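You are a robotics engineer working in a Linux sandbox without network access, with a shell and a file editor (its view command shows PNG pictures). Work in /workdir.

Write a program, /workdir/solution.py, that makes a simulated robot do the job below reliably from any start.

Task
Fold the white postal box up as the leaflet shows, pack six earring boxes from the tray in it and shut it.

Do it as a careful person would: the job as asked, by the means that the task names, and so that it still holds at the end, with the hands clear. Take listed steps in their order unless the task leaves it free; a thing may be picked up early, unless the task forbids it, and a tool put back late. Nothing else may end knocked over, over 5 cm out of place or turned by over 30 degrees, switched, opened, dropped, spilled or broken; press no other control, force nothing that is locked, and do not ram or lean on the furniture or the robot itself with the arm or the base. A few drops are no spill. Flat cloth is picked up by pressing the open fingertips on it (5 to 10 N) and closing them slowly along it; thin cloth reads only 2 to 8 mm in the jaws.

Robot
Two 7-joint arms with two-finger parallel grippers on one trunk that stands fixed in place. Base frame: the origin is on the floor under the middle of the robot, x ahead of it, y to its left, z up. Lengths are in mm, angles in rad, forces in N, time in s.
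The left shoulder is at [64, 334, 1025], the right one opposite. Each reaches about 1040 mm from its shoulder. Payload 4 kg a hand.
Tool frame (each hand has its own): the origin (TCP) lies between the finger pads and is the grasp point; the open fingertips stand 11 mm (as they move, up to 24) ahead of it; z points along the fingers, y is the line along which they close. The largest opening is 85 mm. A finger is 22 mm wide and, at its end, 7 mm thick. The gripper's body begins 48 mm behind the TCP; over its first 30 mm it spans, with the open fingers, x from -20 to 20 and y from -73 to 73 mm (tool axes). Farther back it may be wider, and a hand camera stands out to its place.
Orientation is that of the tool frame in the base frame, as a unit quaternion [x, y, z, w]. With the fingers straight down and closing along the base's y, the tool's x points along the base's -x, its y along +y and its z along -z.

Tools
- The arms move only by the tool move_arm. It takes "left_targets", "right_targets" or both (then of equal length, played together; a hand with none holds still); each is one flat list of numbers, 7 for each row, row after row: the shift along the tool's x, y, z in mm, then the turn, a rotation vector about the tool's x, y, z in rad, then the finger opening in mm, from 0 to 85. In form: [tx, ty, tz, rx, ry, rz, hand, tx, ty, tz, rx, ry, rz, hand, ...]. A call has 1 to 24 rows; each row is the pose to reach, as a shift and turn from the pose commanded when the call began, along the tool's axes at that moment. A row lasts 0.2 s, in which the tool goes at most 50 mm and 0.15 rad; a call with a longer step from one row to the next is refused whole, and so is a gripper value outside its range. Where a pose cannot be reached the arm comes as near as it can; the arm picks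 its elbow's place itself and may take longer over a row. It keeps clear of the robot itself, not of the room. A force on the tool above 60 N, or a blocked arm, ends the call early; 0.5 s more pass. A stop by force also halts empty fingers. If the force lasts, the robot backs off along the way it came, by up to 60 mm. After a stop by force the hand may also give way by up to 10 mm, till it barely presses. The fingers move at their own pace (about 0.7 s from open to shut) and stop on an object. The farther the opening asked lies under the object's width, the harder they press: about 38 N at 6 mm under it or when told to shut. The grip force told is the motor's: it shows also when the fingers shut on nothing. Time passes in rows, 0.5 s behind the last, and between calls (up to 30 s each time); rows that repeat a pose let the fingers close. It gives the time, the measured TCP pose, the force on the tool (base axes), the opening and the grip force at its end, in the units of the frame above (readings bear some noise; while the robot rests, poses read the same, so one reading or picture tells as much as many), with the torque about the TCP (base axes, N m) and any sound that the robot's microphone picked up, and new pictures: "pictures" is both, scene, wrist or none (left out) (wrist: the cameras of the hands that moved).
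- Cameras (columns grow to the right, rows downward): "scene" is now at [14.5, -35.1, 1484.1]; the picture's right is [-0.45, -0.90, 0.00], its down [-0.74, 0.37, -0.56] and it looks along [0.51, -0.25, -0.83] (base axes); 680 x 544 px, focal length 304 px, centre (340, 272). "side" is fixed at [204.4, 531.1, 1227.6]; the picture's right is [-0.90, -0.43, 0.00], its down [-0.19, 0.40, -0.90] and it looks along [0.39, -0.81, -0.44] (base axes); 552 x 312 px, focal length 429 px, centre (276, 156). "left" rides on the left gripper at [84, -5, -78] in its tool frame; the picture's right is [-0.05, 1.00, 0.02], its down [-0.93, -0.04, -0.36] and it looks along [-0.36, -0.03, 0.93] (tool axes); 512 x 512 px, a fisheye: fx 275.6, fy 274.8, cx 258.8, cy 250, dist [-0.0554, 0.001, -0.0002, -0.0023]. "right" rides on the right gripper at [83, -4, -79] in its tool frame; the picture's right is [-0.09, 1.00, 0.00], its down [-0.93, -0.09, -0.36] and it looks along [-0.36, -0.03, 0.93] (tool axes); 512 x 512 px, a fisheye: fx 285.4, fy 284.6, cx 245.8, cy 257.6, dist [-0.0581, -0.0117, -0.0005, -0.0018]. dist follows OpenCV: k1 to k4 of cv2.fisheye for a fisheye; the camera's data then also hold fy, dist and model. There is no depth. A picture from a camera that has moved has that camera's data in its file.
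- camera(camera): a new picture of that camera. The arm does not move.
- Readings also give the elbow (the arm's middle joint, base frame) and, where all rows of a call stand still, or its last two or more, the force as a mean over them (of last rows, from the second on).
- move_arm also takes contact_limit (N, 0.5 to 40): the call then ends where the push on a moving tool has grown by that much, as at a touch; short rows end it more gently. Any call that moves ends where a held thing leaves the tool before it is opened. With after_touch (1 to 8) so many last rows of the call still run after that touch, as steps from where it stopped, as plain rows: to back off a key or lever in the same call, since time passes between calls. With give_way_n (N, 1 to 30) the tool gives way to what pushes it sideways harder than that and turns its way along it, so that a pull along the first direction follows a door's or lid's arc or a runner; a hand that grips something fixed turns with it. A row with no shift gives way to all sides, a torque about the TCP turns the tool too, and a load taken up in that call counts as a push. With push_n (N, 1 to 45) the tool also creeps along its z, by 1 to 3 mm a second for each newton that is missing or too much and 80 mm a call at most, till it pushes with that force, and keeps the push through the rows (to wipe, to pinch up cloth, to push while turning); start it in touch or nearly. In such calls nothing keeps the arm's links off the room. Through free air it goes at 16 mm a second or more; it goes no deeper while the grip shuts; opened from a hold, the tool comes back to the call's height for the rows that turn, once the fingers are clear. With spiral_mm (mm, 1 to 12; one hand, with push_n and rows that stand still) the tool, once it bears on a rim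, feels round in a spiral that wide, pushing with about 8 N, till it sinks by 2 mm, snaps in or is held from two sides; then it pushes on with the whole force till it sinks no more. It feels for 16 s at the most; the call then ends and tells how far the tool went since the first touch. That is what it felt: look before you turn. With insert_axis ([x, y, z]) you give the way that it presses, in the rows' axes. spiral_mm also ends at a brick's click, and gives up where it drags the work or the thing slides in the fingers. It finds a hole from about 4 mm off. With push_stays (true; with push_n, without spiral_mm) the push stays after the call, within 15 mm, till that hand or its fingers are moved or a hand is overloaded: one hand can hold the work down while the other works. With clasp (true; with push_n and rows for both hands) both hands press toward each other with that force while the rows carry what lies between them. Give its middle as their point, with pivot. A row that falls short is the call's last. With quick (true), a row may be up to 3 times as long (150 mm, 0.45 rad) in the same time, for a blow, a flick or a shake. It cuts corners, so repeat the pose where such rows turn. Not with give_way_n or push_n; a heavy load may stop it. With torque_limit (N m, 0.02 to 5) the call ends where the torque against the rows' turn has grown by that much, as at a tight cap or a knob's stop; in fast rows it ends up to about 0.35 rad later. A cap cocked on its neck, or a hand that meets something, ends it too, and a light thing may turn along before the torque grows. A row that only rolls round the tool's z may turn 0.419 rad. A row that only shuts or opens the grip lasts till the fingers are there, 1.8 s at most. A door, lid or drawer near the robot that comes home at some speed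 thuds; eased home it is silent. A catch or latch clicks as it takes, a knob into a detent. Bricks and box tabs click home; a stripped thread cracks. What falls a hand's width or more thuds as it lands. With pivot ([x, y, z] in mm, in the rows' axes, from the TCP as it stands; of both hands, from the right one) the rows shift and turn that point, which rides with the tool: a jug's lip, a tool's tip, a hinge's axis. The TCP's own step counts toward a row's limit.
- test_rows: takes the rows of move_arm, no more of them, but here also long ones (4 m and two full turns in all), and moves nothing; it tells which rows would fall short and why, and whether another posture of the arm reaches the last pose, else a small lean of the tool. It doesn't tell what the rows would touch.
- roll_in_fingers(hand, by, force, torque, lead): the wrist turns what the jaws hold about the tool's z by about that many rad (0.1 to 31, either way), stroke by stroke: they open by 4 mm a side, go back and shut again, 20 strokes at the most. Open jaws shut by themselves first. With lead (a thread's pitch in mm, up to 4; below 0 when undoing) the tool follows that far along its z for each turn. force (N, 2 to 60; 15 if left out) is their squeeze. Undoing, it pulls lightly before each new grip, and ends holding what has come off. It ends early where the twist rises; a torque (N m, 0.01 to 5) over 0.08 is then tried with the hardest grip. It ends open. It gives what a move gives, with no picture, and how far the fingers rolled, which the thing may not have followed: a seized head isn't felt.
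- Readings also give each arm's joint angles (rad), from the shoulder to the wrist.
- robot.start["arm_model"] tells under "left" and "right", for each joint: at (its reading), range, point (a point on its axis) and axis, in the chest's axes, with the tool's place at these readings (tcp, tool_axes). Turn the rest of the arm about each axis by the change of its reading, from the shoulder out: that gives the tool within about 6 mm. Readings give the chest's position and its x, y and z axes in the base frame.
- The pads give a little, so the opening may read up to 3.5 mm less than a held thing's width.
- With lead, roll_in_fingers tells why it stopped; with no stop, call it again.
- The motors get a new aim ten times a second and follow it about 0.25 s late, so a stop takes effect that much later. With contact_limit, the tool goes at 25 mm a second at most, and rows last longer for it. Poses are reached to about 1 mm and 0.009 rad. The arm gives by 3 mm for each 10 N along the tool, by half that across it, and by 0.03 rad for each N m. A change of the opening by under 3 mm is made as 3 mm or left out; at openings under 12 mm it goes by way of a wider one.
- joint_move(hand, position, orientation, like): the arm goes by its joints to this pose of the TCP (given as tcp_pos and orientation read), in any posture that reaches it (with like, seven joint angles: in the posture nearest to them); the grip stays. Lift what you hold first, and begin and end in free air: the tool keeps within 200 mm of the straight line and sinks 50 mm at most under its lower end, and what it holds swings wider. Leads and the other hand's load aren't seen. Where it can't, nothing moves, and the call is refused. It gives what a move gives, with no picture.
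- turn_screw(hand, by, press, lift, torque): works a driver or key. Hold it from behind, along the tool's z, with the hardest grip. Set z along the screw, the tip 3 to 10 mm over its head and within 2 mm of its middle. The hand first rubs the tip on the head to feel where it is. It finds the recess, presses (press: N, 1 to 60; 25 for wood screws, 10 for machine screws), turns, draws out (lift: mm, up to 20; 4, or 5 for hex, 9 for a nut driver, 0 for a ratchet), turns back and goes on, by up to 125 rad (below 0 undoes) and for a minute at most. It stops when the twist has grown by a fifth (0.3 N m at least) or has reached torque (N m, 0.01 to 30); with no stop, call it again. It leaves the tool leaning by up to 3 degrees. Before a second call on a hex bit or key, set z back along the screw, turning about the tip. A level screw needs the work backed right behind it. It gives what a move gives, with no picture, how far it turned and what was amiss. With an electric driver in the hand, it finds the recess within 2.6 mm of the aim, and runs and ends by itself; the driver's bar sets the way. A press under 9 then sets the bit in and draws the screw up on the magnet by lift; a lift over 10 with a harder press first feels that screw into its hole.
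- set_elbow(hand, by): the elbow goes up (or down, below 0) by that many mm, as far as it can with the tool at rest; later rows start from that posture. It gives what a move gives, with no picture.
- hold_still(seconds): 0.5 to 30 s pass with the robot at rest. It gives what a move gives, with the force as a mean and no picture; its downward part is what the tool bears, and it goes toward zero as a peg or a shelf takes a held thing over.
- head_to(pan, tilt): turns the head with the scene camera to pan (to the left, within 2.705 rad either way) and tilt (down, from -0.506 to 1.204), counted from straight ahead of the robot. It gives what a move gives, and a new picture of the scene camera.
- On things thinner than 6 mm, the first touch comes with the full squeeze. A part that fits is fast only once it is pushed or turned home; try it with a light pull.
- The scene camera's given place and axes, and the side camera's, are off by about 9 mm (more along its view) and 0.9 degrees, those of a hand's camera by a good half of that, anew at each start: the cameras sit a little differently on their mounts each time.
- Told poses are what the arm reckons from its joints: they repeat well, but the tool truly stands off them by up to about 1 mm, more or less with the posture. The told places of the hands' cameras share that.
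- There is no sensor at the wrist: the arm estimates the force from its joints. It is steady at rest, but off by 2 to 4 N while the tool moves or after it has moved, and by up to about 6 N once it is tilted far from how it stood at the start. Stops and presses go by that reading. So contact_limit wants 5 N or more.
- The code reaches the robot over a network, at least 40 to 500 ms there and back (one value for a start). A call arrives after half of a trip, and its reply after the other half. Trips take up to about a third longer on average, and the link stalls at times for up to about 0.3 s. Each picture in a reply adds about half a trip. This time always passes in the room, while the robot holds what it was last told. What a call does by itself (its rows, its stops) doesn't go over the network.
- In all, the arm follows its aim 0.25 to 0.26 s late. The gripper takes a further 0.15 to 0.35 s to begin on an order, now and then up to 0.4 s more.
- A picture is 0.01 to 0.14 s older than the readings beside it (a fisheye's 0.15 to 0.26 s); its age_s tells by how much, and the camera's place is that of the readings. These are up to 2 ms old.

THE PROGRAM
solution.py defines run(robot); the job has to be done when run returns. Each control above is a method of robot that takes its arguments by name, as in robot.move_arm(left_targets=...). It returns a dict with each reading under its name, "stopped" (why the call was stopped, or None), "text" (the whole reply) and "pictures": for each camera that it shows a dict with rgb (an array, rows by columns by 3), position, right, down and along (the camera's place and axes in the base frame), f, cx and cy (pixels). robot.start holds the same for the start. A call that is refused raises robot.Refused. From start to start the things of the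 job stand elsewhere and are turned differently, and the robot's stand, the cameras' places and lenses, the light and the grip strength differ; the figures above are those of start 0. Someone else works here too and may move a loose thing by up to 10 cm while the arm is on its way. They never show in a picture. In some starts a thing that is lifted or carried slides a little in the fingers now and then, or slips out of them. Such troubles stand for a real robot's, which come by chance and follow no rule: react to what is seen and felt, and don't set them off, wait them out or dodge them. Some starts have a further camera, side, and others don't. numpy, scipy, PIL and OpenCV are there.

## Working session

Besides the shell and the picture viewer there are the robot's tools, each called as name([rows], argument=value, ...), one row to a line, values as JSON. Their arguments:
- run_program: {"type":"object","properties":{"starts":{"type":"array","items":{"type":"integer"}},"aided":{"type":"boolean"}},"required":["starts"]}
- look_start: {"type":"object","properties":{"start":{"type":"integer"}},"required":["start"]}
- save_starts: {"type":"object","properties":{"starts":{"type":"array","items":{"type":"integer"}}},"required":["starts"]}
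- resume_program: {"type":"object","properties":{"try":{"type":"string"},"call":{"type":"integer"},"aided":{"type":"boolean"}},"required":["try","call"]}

Start 0 reads:
time: 0.0
left_tcp_pos: [453.4, -75.8, 1086.0]
left_orientation: [0.0, 1.0, 0.0, 0.0]
left_ft_force: [0.0, 0.0, 0.0]
left_ft_torque: [0.0, 0.0, 0.0]
left_finger_gap: 85.3
left_grip_force: 0.1
left_joint angles: [0.81, 0.644, 0.028, 0.819, -0.017, 1.681, 2.353]
left_elbow: [238.0, 151.1, 1361.1]
right_tcp_pos: [377.2, -527.9, 1018.8]
right_orientation: [-0.001, 1.0, 0.0, -0.001]
right_ft_force: [0.0, 0.0, 0.0]
right_ft_torque: [0.0, 0.0, 0.0]
right_finger_gap: 85.3
right_grip_force: 0.1
right_joint angles: [-0.056, 0.206, 0.616, 1.752, -0.124, 1.225, -2.435]
right_elbow: [149.1, -342.1, 1436.1]
chest position: [0.1, -0.2, 1024.8]
chest axes: [[1.0, -0.0003, 0.0], [0.0003, 1.0, 0.0], [0.0, 0.0, 1.0]]
head pan, tilt: [-0.463, 0.97]
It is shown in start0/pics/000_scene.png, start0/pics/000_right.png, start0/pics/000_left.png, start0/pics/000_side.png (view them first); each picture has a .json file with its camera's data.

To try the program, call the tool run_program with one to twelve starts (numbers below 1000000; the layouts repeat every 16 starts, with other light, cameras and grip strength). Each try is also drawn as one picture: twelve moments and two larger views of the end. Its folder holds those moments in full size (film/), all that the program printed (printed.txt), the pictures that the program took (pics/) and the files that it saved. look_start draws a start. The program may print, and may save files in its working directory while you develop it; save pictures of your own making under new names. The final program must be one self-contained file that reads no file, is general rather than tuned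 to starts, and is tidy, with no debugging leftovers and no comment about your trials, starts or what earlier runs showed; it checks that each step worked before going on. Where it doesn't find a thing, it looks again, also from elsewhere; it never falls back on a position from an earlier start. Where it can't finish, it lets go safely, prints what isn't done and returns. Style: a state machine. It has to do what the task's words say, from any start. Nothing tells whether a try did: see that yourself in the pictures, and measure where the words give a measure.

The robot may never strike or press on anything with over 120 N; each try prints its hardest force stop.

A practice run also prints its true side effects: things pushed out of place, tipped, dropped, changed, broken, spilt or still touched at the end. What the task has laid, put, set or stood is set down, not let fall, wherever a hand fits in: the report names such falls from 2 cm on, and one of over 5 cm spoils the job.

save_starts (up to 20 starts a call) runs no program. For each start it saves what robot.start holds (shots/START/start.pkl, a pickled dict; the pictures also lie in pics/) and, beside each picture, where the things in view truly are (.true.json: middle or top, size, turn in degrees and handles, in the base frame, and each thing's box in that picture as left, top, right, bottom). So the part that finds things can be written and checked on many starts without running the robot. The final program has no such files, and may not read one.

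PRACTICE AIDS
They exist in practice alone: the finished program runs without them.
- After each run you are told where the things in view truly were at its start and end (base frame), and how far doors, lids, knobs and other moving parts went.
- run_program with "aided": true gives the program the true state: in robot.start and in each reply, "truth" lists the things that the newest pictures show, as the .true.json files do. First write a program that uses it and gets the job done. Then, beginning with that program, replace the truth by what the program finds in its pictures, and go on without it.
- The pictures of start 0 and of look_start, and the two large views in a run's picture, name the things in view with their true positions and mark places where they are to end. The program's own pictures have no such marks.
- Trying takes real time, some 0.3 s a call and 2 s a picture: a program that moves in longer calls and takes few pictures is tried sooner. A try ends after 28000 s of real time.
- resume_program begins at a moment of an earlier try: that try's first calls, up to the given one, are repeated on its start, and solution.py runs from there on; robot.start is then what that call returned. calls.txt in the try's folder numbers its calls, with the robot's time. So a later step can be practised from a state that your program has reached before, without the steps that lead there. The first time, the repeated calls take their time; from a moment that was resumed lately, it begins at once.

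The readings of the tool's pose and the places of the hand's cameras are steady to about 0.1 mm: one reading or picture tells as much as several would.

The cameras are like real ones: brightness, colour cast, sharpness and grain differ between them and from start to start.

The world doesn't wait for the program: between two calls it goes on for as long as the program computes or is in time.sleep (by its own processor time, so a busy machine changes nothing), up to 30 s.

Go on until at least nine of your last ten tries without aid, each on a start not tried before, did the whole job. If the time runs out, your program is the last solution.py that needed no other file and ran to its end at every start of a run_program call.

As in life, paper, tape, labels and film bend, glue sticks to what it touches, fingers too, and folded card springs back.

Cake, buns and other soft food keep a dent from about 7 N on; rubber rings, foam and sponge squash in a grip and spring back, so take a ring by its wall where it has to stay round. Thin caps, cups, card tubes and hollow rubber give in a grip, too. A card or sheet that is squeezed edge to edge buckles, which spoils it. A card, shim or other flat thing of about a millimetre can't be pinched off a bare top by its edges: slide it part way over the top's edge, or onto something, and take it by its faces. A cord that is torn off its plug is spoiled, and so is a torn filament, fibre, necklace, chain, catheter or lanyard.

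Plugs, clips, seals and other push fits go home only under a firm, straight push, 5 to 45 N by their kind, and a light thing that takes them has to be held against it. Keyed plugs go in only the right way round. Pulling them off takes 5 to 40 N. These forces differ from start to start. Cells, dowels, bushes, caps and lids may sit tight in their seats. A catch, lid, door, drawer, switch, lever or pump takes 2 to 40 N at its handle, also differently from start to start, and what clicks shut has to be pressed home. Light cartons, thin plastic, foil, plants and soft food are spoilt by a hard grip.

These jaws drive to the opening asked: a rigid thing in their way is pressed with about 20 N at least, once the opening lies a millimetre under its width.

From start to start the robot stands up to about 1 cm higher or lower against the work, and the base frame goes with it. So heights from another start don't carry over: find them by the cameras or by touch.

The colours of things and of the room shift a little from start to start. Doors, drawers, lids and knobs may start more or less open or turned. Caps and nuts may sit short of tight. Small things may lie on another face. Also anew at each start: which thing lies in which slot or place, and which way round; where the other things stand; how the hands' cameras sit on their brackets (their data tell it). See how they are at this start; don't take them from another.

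```bash
cd /workdir; ls -laR . | head -50; cat start0/pics/*.json; nproc; free -g; python3 -V
```

```text
.:
total 16
drwxr-xr-x  4 agent agent 4096 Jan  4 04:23 .
drwxr-xr-x 22 root  root  4096 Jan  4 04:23 ..
drwxr-xr-x  2 agent agent 4096 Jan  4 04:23 pics
drwxr-xr-x  3 agent agent 4096 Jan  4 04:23 start0

./pics:
total 8
drwxr-xr-x 2 agent agent 4096 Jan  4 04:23 .
drwxr-xr-x 4 agent agent 4096 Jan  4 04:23 ..

./start0:
total 12
drwxr-xr-x 3 agent agent 4096 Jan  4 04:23 .
drwxr-xr-x 4 agent agent 4096 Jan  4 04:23 ..
drwxr-xr-x 2 agent agent 4096 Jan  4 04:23 pics

./start0/pics:
total 1484
drwxr-xr-x 2 agent agent   4096 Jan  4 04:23 .
drwxr-xr-x 3 agent agent   4096 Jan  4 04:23 ..
-rw-r--r-- 1 agent agent    274 Jan  1  1970 000_left.json
-rw-r--r-- 1 agent agent 355770 Jan  1  1970 000_left.png
-rw-r--r-- 1 agent agent    275 Jan  1  1970 000_right.json
-rw-r--r-- 1 agent agent 306393 Jan  1  1970 000_right.png
-rw-r--r-- 1 agent agent    195 Jan  1  1970 000_scene.json
-rw-r--r-- 1 agent agent 576199 Jan  1  1970 000_scene.png
-rw-r--r-- 1 agent agent    197 Jan  1  1970 000_side.json
-rw-r--r-- 1 agent agent 250778 Jan  1  1970 000_side.png
{"position": [369.0, -81.1, 1165.0], "right": [0.0501, 0.9985, -0.0203], "down": [0.9332, -0.0396, 0.357], "along": [0.3557, -0.0369, -0.9339], "f": 275.6, "cx": 258.8, "cy": 250.0, "fy": 274.8, "dist": [-0.0554, 0.001, -0.0002, -0.0023], "model": "fisheye", "age_s": 0.243}{"position": [294.0, -531.3, 1097.4], "right": [0.0896, 0.996, 0.0022], "down": [0.9291, -0.0845, 0.3601], "along": [0.3589, -0.0303, -0.933], "f": 285.4, "cx": 245.8, "cy": 257.6, "fy": 284.6, "dist": [-0.0581, -0.0117, -0.0005, -0.0018], "model": "fisheye", "age_s": 0.217}{"position": [14.5, -35.1, 1484.1], "right": [-0.4459, -0.8951, 0.0], "down": [-0.7385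, 0.3679, -0.565], "along": [0.5057, -0.2519, -0.8251], "f": 303.8, "cx": 340.0, "cy": 272.0, "age_s": 0.126}{"position": [204.4, 531.1, 1227.6], "right": [-0.9013, -0.4332, 0.0], "down": [-0.1903, 0.3959, -0.8984], "along": [0.3892, -0.8097, -0.4392], "f": 428.6, "cx": 276.0, "cy": 156.0, "age_s": 0.104}2
               total        used        free      shared  buff/cache   available
Mem:               3           0           3           0           0           3
Swap:              0           0           0
Python 3.13.15
```

View /workdir/start0/pics/000_scene.png

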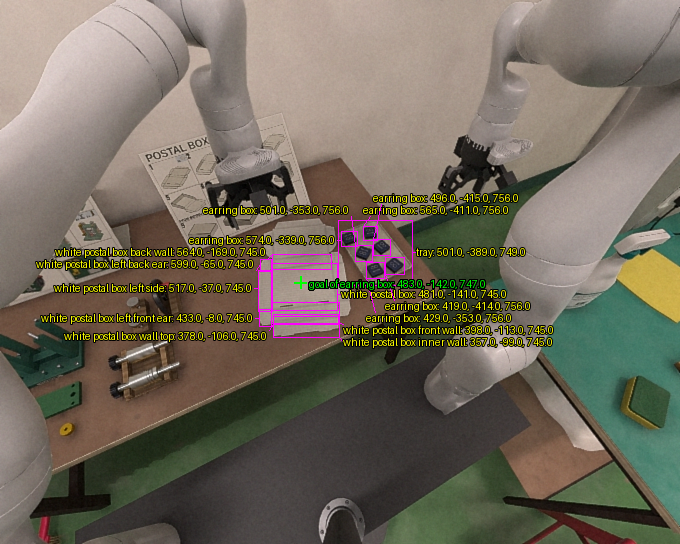

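View /workdir/start0/pics/000_right.png

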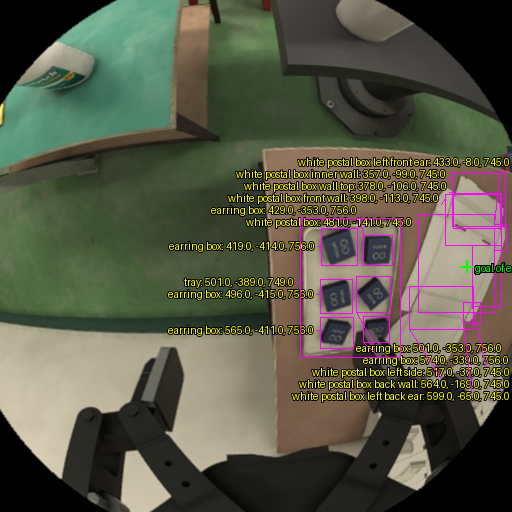

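View /workdir/start0/pics/000_left.png

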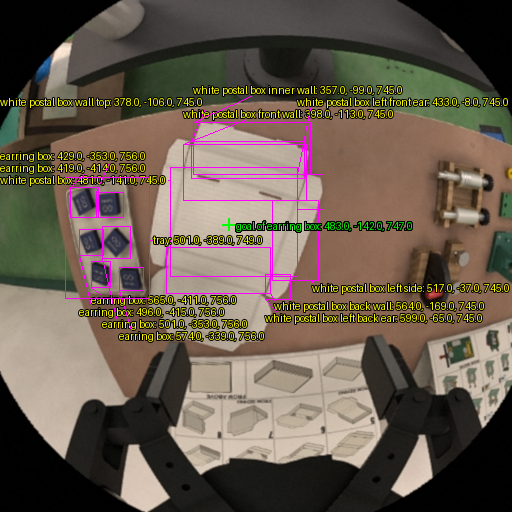

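View /workdir/start0/pics/000_side.png

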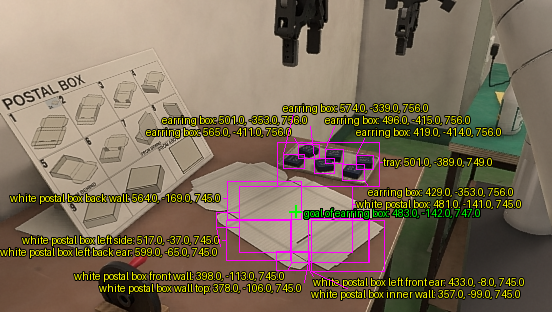

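save_starts(starts=[0,1,2,3,4,5,6,7,8,9,10,11,12,13,14,15])

```text
shots/0: start.pkl, pics/000_scene.true.json, pics/000_right.true.json, pics/000_left.true.json, pics/000_side.true.json
shots/1: start.pkl, pics/000_scene.true.json, pics/000_right.true.json, pics/000_left.true.json, pics/000_side.true.json
shots/2: start.pkl, pics/000_scene.true.json, pics/000_right.true.json, pics/000_left.true.json, pics/000_side.true.json
shots/3: start.pkl, pics/000_scene.true.json, pics/000_right.true.json, pics/000_left.true.json, pics/000_side.true.json
shots/4: start.pkl, pics/000_scene.true.json, pics/000_right.true.json, pics/000_left.true.json, pics/000_side.true.json
shots/5: start.pkl, pics/000_scene.true.json, pics/000_right.true.json, pics/000_left.true.json, pics/000_side.true.json
shots/6: start.pkl, pics/000_scene.true.json, pics/000_right.true.json, pics/000_left.true.json, pics/000_side.true.json
shots/7: start.pkl, pics/000_scene.true.json, pics/000_right.true.json, pics/000_left.true.json, pics/000_side.true.json
shots/8: start.pkl, pics/000_scene.true.json, pics/000_right.true.json, pics/000_left.true.json, pics/000_side.true.json
shots/9: start.pkl, pics/000_scene.true.json, pics/000_right.true.json, pics/000_left.true.json, pics/000_side.true.json
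shots/10: start.pkl, pics/000_scene.true.json, pics/000_right.true.json, pics/000_left.true.json, pics/000_side.true.json
shots/11: start.pkl, pics/000_scene.true.json, pics/000_right.true.json, pics/000_left.true.json, pics/000_side.true.json
shots/12: start.pkl, pics/000_scene.true.json, pics/000_right.true.json, pics/000_left.true.json, pics/000_side.true.json
shots/13: start.pkl, pics/000_scene.true.json, pics/000_right.true.json, pics/000_left.true.json, pics/000_side.true.json
shots/14: start.pkl, pics/000_scene.true.json, pics/000_right.true.json, pics/000_left.true.json, pics/000_side.true.json
shots/15: start.pkl, pics/000_scene.true.json, pics/000_right.true.json, pics/000_left.true.json, pics/000_side.true.json
```

```bash
cd /workdir; ls -R shots/0; python3 -c "
import json,pickle
for c in ['scene','left','right','side']:
    print(c)
    d=json.load(open(f'shots/0/pics/000_{c}.true.json'))
    print(type(d))
    for t in (d if isinstance(d,list) else d.items()): print(t)
s=pickle.load(open('shots/0/start.pkl','rb'))
for k,v in s.items():
    if k!='pictures': print(k,v)
print({k:list(v.keys()) for k,v in s['pictures'].items()})
"; pip list 2>/dev/null
```

```text
shots/0:
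pics
start.pkl

shots/0/pics:
000_left.json
000_left.png
000_left.true.json
000_right.json
000_right.png
000_right.true.json
000_scene.json
000_scene.png
000_scene.true.json
000_side.json
000_side.png
000_side.true.json
scene
<class 'dict'>
('time_s', 0.0)
('things', [{'name': 'white postal box', 'centre': [481.0, -141.0, 745.0], 'size': [183.0, 138.0, 3.0], 'yaw': -109.0, 'tilt': 0, 'foot_top_z': [744.0, 747.0], 'box': [271, 263, 337, 310]}, {'name': 'earring box', 'centre': [419.0, -414.0, 756.0], 'size': [39.0, 39.0, 16.0], 'yaw': 16.0, 'tilt': 0, 'foot_top_z': [748.0, 764.0], 'box': [385, 257, 404, 274]}, {'name': 'white postal box inside', 'top': [483.0, -142.0, 747.0], 'size': [156.0, 101.0], 'yaw': -109.0}, {'name': 'earring box', 'centre': [565.0, -411.0, 756.0], 'size': [39.0, 39.0, 16.0], 'yaw': -109.0, 'tilt': 0, 'foot_top_z': [748.0, 764.0], 'box': [363, 226, 377, 240]}, {'name': 'earring box', 'centre': [429.0, -353.0, 756.0], 'size': [39.0, 39.0, 16.0], 'yaw': -92.0, 'tilt': 0, 'foot_top_z': [748.0, 764.0], 'box': [366, 262, 384, 278]}, {'name': 'earring box', 'centre': [496.0, -415.0, 756.0], 'size': [39.0, 39.0, 16.0], 'yaw': -169.0, 'tilt': 0, 'foot_top_z': [748.0, 764.0], 'box': [373, 239, 390, 255]}, {'name': 'earring box', 'centre': [501.0, -353.0, 756.0], 'size': [39.0, 39.0, 16.0], 'yaw': 38.0, 'tilt': 0, 'foot_top_z': [748.0, 764.0], 'box': [355, 245, 372, 261]}, {'name': 'earring box', 'centre': [574.0, -339.0, 756.0], 'size': [39.0, 39.0, 16.0], 'yaw': 87.0, 'tilt': 0, 'foot_top_z': [748.0, 764.0], 'box': [341, 231, 357, 246]}, {'name': 'tray', 'centre': [501.0, -389.0, 749.0], 'size': [150.0, 222.0, 11.0], 'yaw': -90.0, 'tilt': 0, 'foot_top_z': [744.0, 755.0], 'box': [338, 220, 412, 285]}, {'name': 'white postal box front wall', 'centre': [398.0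, -113.0, 745.0], 'moves': 'turns', 'axis': [0.32, 0.95, 0.0], 'pivot': [416.0, -119.0, 745.0], 'now': -0.0, 'shut_open': [90.0, 0.0], 'box': [271, 302, 339, 323]}, {'name': 'white postal box left front ear', 'centre': [433.0, -8.0, 745.0], 'handles': [[415.0, -10.0, 745.0]], 'moves': 'turns', 'axis': [0.32, 0.95, 0.0], 'pivot': [455.0, -15.0, 745.0], 'now': 0.0, 'shut_open': [90.0, 0.0], 'box': [259, 309, 271, 326]}, {'name': 'white postal box left side', 'centre': [517.0, -37.0, 745.0], 'moves': 'turns', 'axis': [0.95, -0.32, 0.0], 'pivot': [511.0, -54.0, 745.0], 'now': 0.0, 'shut_open': [90.0, 0.0], 'box': [258, 270, 272, 311]}, {'name': 'white postal box wall top', 'centre': [378.0, -106.0, 745.0], 'moves': 'turns', 'axis': [0.32, 0.95, 0.0], 'pivot': [381.0, -107.0, 745.0], 'now': -0.0, 'shut_open': [90.0, 0.0], 'box': [273, 314, 338, 324]}, {'name': 'white postal box inner wall', 'centre': [357.0, -99.0, 745.0], 'handles': [[348.0, -95.0, 745.0]], 'moves': 'turns', 'axis': [0.32, 0.95, 0.0], 'pivot': [375.0, -104.0, 745.0], 'now': 0.0, 'shut_open': [90.0, 0.0], 'box': [273, 316, 339, 337]}, {'name': 'white postal box back wall', 'centre': [564.0, -169.0, 745.0], 'moves': 'turns', 'axis': [-0.32, -0.95, 0.0], 'pivot': [547.0, -163.0, 745.0], 'now': -0.0, 'shut_open': [90.0, 0.0], 'box': [272, 254, 331, 269]}, {'name': 'white postal box left back ear', 'centre': [599.0, -65.0, 745.0], 'handles': [[611.0, -77.0, 745.0]], 'moves': 'turns', 'axis': [-0.32, -0.95, 0.0], 'pivot': [579.0, -58.0, 745.0], 'now': 0.0, 'shut_open': [90.0, 0.0], 'box': [260, 259, 271, 271]}])
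left
<class 'dict'>
('time_s', 0.0)
('things', [{'name': 'white postal box', 'centre': [481.0, -141.0, 745.0], 'size': [183.0, 138.0, 3.0], 'yaw': -109.0, 'tilt': 0, 'foot_top_z': [744.0, 747.0], 'box': [170, 167, 297, 276]}, {'name': 'earring box', 'centre': [419.0, -414.0, 756.0], 'size': [39.0, 39.0, 16.0], 'yaw': 16.0, 'tilt': 0, 'foot_top_z': [748.0, 764.0], 'box': [70, 187, 98, 217]}, {'name': 'white postal box inside', 'top': [483.0, -142.0, 747.0], 'size': [156.0, 101.0], 'yaw': -109.0}, {'name': 'earring box', 'centre': [565.0, -411.0, 756.0], 'size': [39.0, 39.0, 16.0], 'yaw': -109.0, 'tilt': 0, 'foot_top_z': [748.0, 764.0], 'box': [91, 261, 110, 287]}, {'name': 'earring box', 'centre': [429.0, -353.0, 756.0], 'size': [39.0, 39.0, 16.0], 'yaw': -92.0, 'tilt': 0, 'foot_top_z': [748.0, 764.0], 'box': [96, 192, 123, 217]}, {'name': 'earring box', 'centre': [496.0, -415.0, 756.0], 'size': [39.0, 39.0, 16.0], 'yaw': -169.0, 'tilt': 0, 'foot_top_z': [748.0, 764.0], 'box': [79, 229, 103, 255]}, {'name': 'earring box', 'centre': [501.0, -353.0, 756.0], 'size': [39.0, 39.0, 16.0], 'yaw': 38.0, 'tilt': 0, 'foot_top_z': [748.0, 764.0], 'box': [102, 226, 130, 258]}, {'name': 'earring box', 'centre': [574.0, -339.0, 756.0], 'size': [39.0, 39.0, 16.0], 'yaw': 87.0, 'tilt': 0, 'foot_top_z': [748.0, 764.0], 'box': [119, 267, 143, 290]}, {'name': 'tray', 'centre': [501.0, -389.0, 749.0], 'size': [150.0, 222.0, 11.0], 'yaw': -90.0, 'tilt': 0, 'foot_top_z': [744.0, 755.0], 'box': [65, 177, 149, 298]}, {'name': 'white postal box front wall', 'centre': [398.0, -113.0, 745.0], 'moves': 'turns', 'axis': [0.32, 0.95, 0.0], 'pivot': [416.0, -119.0, 745.0], 'now': -0.0, 'shut_open': [90.0, 0.0], 'box': [183, 144, 306, 200]}, {'name': 'white postal box left front ear', 'centre': [433.0,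 -8.0, 745.0], 'handles': [[415.0, -10.0, 745.0]], 'moves': 'turns', 'axis': [0.32, 0.95, 0.0], 'pivot': [455.0, -15.0, 745.0], 'now': 0.0, 'shut_open': [90.0, 0.0], 'box': [297, 174, 323, 209]}, {'name': 'white postal box left side', 'centre': [517.0, -37.0, 745.0], 'moves': 'turns', 'axis': [0.95, -0.32, 0.0], 'pivot': [511.0, -54.0, 745.0], 'now': 0.0, 'shut_open': [90.0, 0.0], 'box': [272, 200, 318, 280]}, {'name': 'white postal box wall top', 'centre': [378.0, -106.0, 745.0], 'moves': 'turns', 'axis': [0.32, 0.95, 0.0], 'pivot': [381.0, -107.0, 745.0], 'now': -0.0, 'shut_open': [90.0, 0.0], 'box': [191, 141, 304, 178]}, {'name': 'white postal box inner wall', 'centre': [357.0, -99.0, 745.0], 'handles': [[348.0, -95.0, 745.0]], 'moves': 'turns', 'axis': [0.32, 0.95, 0.0], 'pivot': [375.0, -104.0, 745.0], 'now': 0.0, 'shut_open': [90.0, 0.0], 'box': [193, 122, 310, 174]}, {'name': 'white postal box back wall', 'centre': [564.0, -169.0, 745.0], 'moves': 'turns', 'axis': [-0.32, -0.95, 0.0], 'pivot': [547.0, -163.0, 745.0], 'now': -0.0, 'shut_open': [90.0, 0.0], 'box': [166, 247, 270, 293]}, {'name': 'white postal box left back ear', 'centre': [599.0, -65.0, 745.0], 'handles': [[611.0, -77.0, 745.0]], 'moves': 'turns', 'axis': [-0.32, -0.95, 0.0], 'pivot': [579.0, -58.0, 745.0], 'now': 0.0, 'shut_open': [90.0, 0.0], 'box': [265, 274, 290, 299]}])
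right
<class 'dict'>
('time_s', 0.0)
('things', [{'name': 'white postal box', 'centre': [481.0, -141.0, 745.0], 'size': [183.0, 138.0, 3.0], 'yaw': -109.0, 'tilt': 0, 'foot_top_z': [744.0, 747.0], 'box': [418, 214, 494, 312]}, {'name': 'earring box', 'centre': [419.0, -414.0, 756.0], 'size': [39.0, 39.0, 16.0], 'yaw': 16.0, 'tilt': 0, 'foot_top_z': [748.0, 764.0], 'box': [321, 228, 357, 265]}, {'name': 'white postal box inside', 'top': [483.0, -142.0, 747.0], 'size': [156.0, 101.0], 'yaw': -109.0}, {'name': 'earring box', 'centre': [565.0, -411.0, 756.0], 'size': [39.0, 39.0, 16.0], 'yaw': -109.0, 'tilt': 0, 'foot_top_z': [748.0, 764.0], 'box': [320, 317, 353, 348]}, {'name': 'earring box', 'centre': [429.0, -353.0, 756.0], 'size': [39.0, 39.0, 16.0], 'yaw': -92.0, 'tilt': 0, 'foot_top_z': [748.0, 764.0], 'box': [363, 235, 392, 265]}, {'name': 'earring box', 'centre': [496.0, -415.0, 756.0], 'size': [39.0, 39.0, 16.0], 'yaw': -169.0, 'tilt': 0, 'foot_top_z': [748.0, 764.0], 'box': [320, 279, 352, 313]}, {'name': 'earring box', 'centre': [501.0, -353.0, 756.0], 'size': [39.0, 39.0, 16.0], 'yaw': 38.0, 'tilt': 0, 'foot_top_z': [748.0, 764.0], 'box': [356, 276, 390, 312]}, {'name': 'earring box', 'centre': [574.0, -339.0, 756.0], 'size': [39.0, 39.0, 16.0], 'yaw': 87.0, 'tilt': 0, 'foot_top_z': [748.0, 764.0], 'box': [363, 316, 389, 342]}, {'name': 'tray', 'centre': [501.0, -389.0, 749.0], 'size': [150.0, 222.0, 11.0], 'yaw': -90.0, 'tilt': 0, 'foot_top_z': [744.0, 755.0], 'box': [300, 218, 400, 357]}, {'name': 'white postal box front wall', 'centre': [398.0, -113.0, 745.0], 'moves': 'turns', 'axis': [0.32, 0.95, 0.0], 'pivot': [416.0, -119.0, 745.0], 'now': -0.0, 'shut_open': [90.0, 0.0], 'box': [445, 194, 501, 245]}, {'name': 'white postal box left front ear', 'centre': [433.0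, -8.0, 745.0], 'handles': [[415.0, -10.0, 745.0]], 'moves': 'turns', 'axis': [0.32, 0.95, 0.0], 'pivot': [455.0, -15.0, 745.0], 'now': 0.0, 'shut_open': [90.0, 0.0], 'box': [494, 224, 506, 250]}, {'name': 'white postal box left side', 'centre': [517.0, -37.0, 745.0], 'moves': 'turns', 'axis': [0.95, -0.32, 0.0], 'pivot': [511.0, -54.0, 745.0], 'now': 0.0, 'shut_open': [90.0, 0.0], 'box': [472, 245, 501, 306]}, {'name': 'white postal box wall top', 'centre': [378.0, -106.0, 745.0], 'moves': 'turns', 'axis': [0.32, 0.95, 0.0], 'pivot': [381.0, -107.0, 745.0], 'now': -0.0, 'shut_open': [90.0, 0.0], 'box': [453, 193, 500, 228]}, {'name': 'white postal box inner wall', 'centre': [357.0, -99.0, 745.0], 'handles': [[348.0, -95.0, 745.0]], 'moves': 'turns', 'axis': [0.32, 0.95, 0.0], 'pivot': [375.0, -104.0, 745.0], 'now': 0.0, 'shut_open': [90.0, 0.0], 'box': [452, 173, 505, 226]}, {'name': 'white postal box back wall', 'centre': [564.0, -169.0, 745.0], 'moves': 'turns', 'axis': [-0.32, -0.95, 0.0], 'pivot': [547.0, -163.0, 745.0], 'now': -0.0, 'shut_open': [90.0, 0.0], 'box': [409, 286, 473, 329]}, {'name': 'white postal box left back ear', 'centre': [599.0, -65.0, 745.0], 'handles': [[611.0, -77.0, 745.0]], 'moves': 'turns', 'axis': [-0.32, -0.95, 0.0], 'pivot': [579.0, -58.0, 745.0], 'now': 0.0, 'shut_open': [90.0, 0.0], 'box': [463, 302, 480, 323]}])
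side
<class 'dict'>
('time_s', 0.0)
('things', [{'name': 'white postal box', 'centre': [481.0, -141.0, 745.0], 'size': [183.0, 138.0, 3.0], 'yaw': -109.0, 'tilt': 0, 'foot_top_z': [744.0, 747.0], 'box': [239, 186, 352, 252]}, {'name': 'earring box', 'centre': [419.0, -414.0, 756.0], 'size': [39.0, 39.0, 16.0], 'yaw': 16.0, 'tilt': 0, 'foot_top_z': [748.0, 764.0], 'box': [356, 155, 373, 169]}, {'name': 'white postal box inside', 'top': [483.0, -142.0, 747.0], 'size': [156.0, 101.0], 'yaw': -109.0}, {'name': 'earring box', 'centre': [565.0, -411.0, 756.0], 'size': [39.0, 39.0, 16.0], 'yaw': -109.0, 'tilt': 0, 'foot_top_z': [748.0, 764.0], 'box': [298, 144, 319, 158]}, {'name': 'earring box', 'centre': [429.0, -353.0, 756.0], 'size': [39.0, 39.0, 16.0], 'yaw': -92.0, 'tilt': 0, 'foot_top_z': [748.0, 764.0], 'box': [342, 164, 364, 180]}, {'name': 'earring box', 'centre': [496.0, -415.0, 756.0], 'size': [39.0, 39.0, 16.0], 'yaw': -169.0, 'tilt': 0, 'foot_top_z': [748.0, 764.0], 'box': [325, 149, 343, 163]}, {'name': 'earring box', 'centre': [501.0, -353.0, 756.0], 'size': [39.0, 39.0, 16.0], 'yaw': 38.0, 'tilt': 0, 'foot_top_z': [748.0, 764.0], 'box': [314, 158, 334, 173]}, {'name': 'earring box', 'centre': [574.0, -339.0, 756.0], 'size': [39.0, 39.0, 16.0], 'yaw': 87.0, 'tilt': 0, 'foot_top_z': [748.0, 764.0], 'box': [283, 154, 304, 168]}, {'name': 'tray', 'centre': [501.0, -389.0, 749.0], 'size': [150.0, 222.0, 11.0], 'yaw': -90.0, 'tilt': 0, 'foot_top_z': [744.0, 755.0], 'box': [277, 142, 379, 186]}, {'name': 'white postal box front wall', 'centre': [398.0, -113.0, 745.0], 'moves': 'turns', 'axis': [0.32, 0.95, 0.0], 'pivot': [416.0, -119.0, 745.0], 'now': -0.0, 'shut_open': [90.0, 0.0], 'box': [291, 211, 368, 262]}, {'name': 'white postal box left front ear', 'centre': [433.0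, -8.0, 745.0], 'handles': [[415.0, -10.0, 745.0]], 'moves': 'turns', 'axis': [0.32, 0.95, 0.0], 'pivot': [455.0, -15.0, 745.0], 'now': 0.0, 'shut_open': [90.0, 0.0], 'box': [276, 251, 309, 270]}, {'name': 'white postal box left side', 'centre': [517.0, -37.0, 745.0], 'moves': 'turns', 'axis': [0.95, -0.32, 0.0], 'pivot': [511.0, -54.0, 745.0], 'now': 0.0, 'shut_open': [90.0, 0.0], 'box': [226, 220, 290, 260]}, {'name': 'white postal box wall top', 'centre': [378.0, -106.0, 745.0], 'moves': 'turns', 'axis': [0.32, 0.95, 0.0], 'pivot': [381.0, -107.0, 745.0], 'now': -0.0, 'shut_open': [90.0, 0.0], 'box': [308, 218, 369, 262]}, {'name': 'white postal box inner wall', 'centre': [357.0, -99.0, 745.0], 'handles': [[348.0, -95.0, 745.0]], 'moves': 'turns', 'axis': [0.32, 0.95, 0.0], 'pivot': [375.0, -104.0, 745.0], 'now': 0.0, 'shut_open': [90.0, 0.0], 'box': [311, 220, 384, 271]}, {'name': 'white postal box back wall', 'centre': [564.0, -169.0, 745.0], 'moves': 'turns', 'axis': [-0.32, -0.95, 0.0], 'pivot': [547.0, -163.0, 745.0], 'now': -0.0, 'shut_open': [90.0, 0.0], 'box': [227, 181, 301, 219]}, {'name': 'white postal box left back ear', 'centre': [599.0, -65.0, 745.0], 'handles': [[611.0, -77.0, 745.0]], 'moves': 'turns', 'axis': [-0.32, -0.95, 0.0], 'pivot': [579.0, -58.0, 745.0], 'now': 0.0, 'shut_open': [90.0, 0.0], 'box': [216, 212, 239, 227]}])
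stopped None
text time: 0.0
left_tcp_pos: [453.4, -75.8, 1086.0]
left_orientation: [0.0, 1.0, 0.0, 0.0]
left_ft_force: [0.0, 0.0, 0.0]
left_ft_torque: [0.0, 0.0, 0.0]
left_finger_gap: 85.3
left_grip_force: 0.1
left_joint angles: [0.81, 0.644, 0.028, 0.819, -0.017, 1.681, 2.353]
left_elbow: [238.0, 151.1, 1361.1]
right_tcp_pos: [377.2, -527.9, 1018.8]
right_orientation: [-0.001, 1.0, 0.0, -0.001]
right_ft_force: [0.0, 0.0, 0.0]
right_ft_torque: [0.0, 0.0, 0.0]
right_finger_gap: 85.3
right_grip_force: 0.1
right_joint angles: [-0.056, 0.206, 0.616, 1.752, -0.124, 1.225, -2.435]
right_elbow: [149.1, -342.1, 1436.1]
chest position: [0.1, -0.2, 1024.8]
chest axes: [[1.0, -0.0003, 0.0], [0.0003, 1.0, 0.0], [0.0, 0.0, 1.0]]
head pan, tilt: [-0.463, 0.97]
time 0.0
left_tcp_pos [453.4, -75.8, 1086.0]
left_orientation [0.0, 1.0, 0.0, 0.0]
left_ft_force [0.0, 0.0, 0.0]
left_ft_torque [0.0, 0.0, 0.0]
left_finger_gap 85.3
left_grip_force 0.1
left_joint angles [0.81, 0.644, 0.028, 0.819, -0.017, 1.681, 2.353]
left_elbow [238.0, 151.1, 1361.1]
right_tcp_pos [377.2, -527.9, 1018.8]
right_orientation [-0.001, 1.0, 0.0, -0.001]
right_ft_force [0.0, 0.0, 0.0]
right_ft_torque [0.0, 0.0, 0.0]
right_finger_gap 85.3
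right_grip_force 0.1
right_joint angles [-0.056, 0.206, 0.616, 1.752, -0.124, 1.225, -2.435]
right_elbow [149.1, -342.1, 1436.1]
chest position [0.1, -0.2, 1024.8]
chest axes [[1.0, -0.0003, 0.0], [0.0003, 1.0, 0.0], [0.0, 0.0, 1.0]]
head pan, tilt [-0.463, 0.97]
arm_model {'left': {'at': [0.80983, 0.64315, 0.0288, 0.81838, -0.01763, 1.6804, 2.35305], 'range': [[-3.05433, 3.05433], [-2.19911, 2.19911], [-3.05433, 3.05433], [0.03491, 2.53073], [-3.05433, 3.05433], [-2.04204, 2.04204], [-3.05433, 3.05433]], 'point': [[60.0, 330.0, -128.4], [63.9, 333.7, 0.0], [155.5, 246.7, 168.3], [238.0, 150.9, 336.6], [379.5, -0.6, 359.2], [453.6, -75.4, 370.8], [453.5, -75.6, 203.3]], 'axis': [[0.0, 0.0, -1.0], [0.7241, 0.6897, 0.0], [0.4136, -0.4343, 0.8002], [0.708, 0.7061, 0.0173], [0.7006, -0.7051, 0.1092], [0.7094, 0.7048, -0.0002], [-0.0003, 0.0, -1.0]], 'slides': [False, False, False, False, False, False, False], 'tcp': [453.4, -75.6, 61.3], 'tool_axes': [[-1.0, 0.0001, 0.0003], [0.0001, 1.0, 0.0], [-0.0003, 0.0, -1.0]]}, 'right': {'at': [-0.0562, 0.20525, 0.61628, 1.75231, -0.12427, 1.22505, -2.43456], 'range': [[-3.05433, 3.05433], [-2.19911, 2.19911], [-3.05433, 3.05433], [0.03491, 2.53073], [-3.05433, 3.05433], [-2.04204, 2.04204], [-3.05433, 3.05433]], 'point': [[60.0, -330.0, -128.4], [59.7, -335.4, 0.0], [102.2, -344.1, 206.0], [148.9, -341.6, 411.2], [302.0, -463.7, 339.5], [377.9, -528.1, 303.4], [377.7, -528.0, 136.0]], 'axis': [[0.0, 0.0, 1.0], [0.0562, 0.9984, 0.0], [-0.2035, 0.0114, -0.979], [0.6109, 0.7829, -0.1178], [-0.7158, 0.6097, 0.3404], [0.6481, 0.7616, -0.0013], [0.002, 0.0, 1.0]], 'slides': [False, False, False, False, False, False, False], 'tcp': [377.4, -528.0, -6.1], 'tool_axes': [[-1.0, -0.002, 0.002], [-0.002, 1.0, 0.0], [-0.002, 0.0, -1.0]]}}
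{'scene': ['position', 'right', 'down', 'along', 'f', 'cx', 'cy', 'age_s', 'rgb'], 'right': ['position', 'right', 'down', 'along', 'f', 'cx', 'cy', 'fy', 'dist', 'model', 'age_s', 'rgb'], 'left': ['position', 'right', 'down', 'along', 'f', 'cx', 'cy', 'fy', 'dist', 'model', 'age_s', 'rgb'], 'side': ['position', 'right', 'down', 'along', 'f', 'cx', 'cy', 'age_s', 'rgb']}
```

```bash
cd /workdir; python3 -c "
import json,pickle,glob
import numpy as np
for i in range(16):
    s=pickle.load(open(f'shots/{i}/start.pkl','rb'))
    seen={}
    er=[]
    for c in ['scene','left','right','side']:
        try: d=json.load(open(f'shots/{i}/pics/000_{c}.true.json'))
        except: continue
        for t in d['things']:
            if t['name']=='earring box':
                if t['centre'] not in er: er.append(t['centre'])
            else: seen[t['name']]=t
    b=seen['white postal box'];tr=seen['tray']
    print(i,b['centre'],b['size'],b['yaw'],b['foot_top_z'],'tray',tr['centre'],tr['size'],tr['yaw'],len(er),s['left_tcp_pos'],s['right_tcp_pos'],list(s['pictures']),[k for k in seen if 'postal' not in k], len(seen))
"
python3 -c "
from PIL import Image
W=Image.new('RGB',(680*3,544*2))
for k,i in enumerate(range(6)):
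    W.paste(Image.open(f'/workdir/shots/{i}/pics/000_scene.png'),((k%3)*680,(k//3)*544))
W.save('/tmp/m.png')
im=Image.open('/workdir/shots/0/pics/000_side.png').crop((0,30,220,250)).resize((1100,1100),Image.LANCZOS);im.save('/tmp/leaf.png')
"; python3 -c "import cv2,scipy,numpy;print(cv2.__version__,scipy.__version__,numpy.__version__)"; python3 -c "import matplotlib"; python3 -c "import mujoco"
```

```text
0 [481.0, -141.0, 745.0] [183.0, 138.0, 3.0] -109.0 [744.0, 747.0] tray [501.0, -389.0, 749.0] [150.0, 222.0, 11.0] -90.0 6 [453.4, -75.8, 1086.0] [377.2, -527.9, 1018.8] ['scene', 'right', 'left', 'side'] ['tray'] 10
4.12.0 1.16.1 2.3.5Traceback (most recent call last):
  File "<string>", line 15, in <module>
    b=seen['white postal box'];tr=seen['tray']
                                  ~~~~^^^^^^^^
KeyError: 'tray'
Traceback (most recent call last):
  File "<string>", line 1, in <module>
    import matplotlib
ModuleNotFoundError: No module named 'matplotlib'
```

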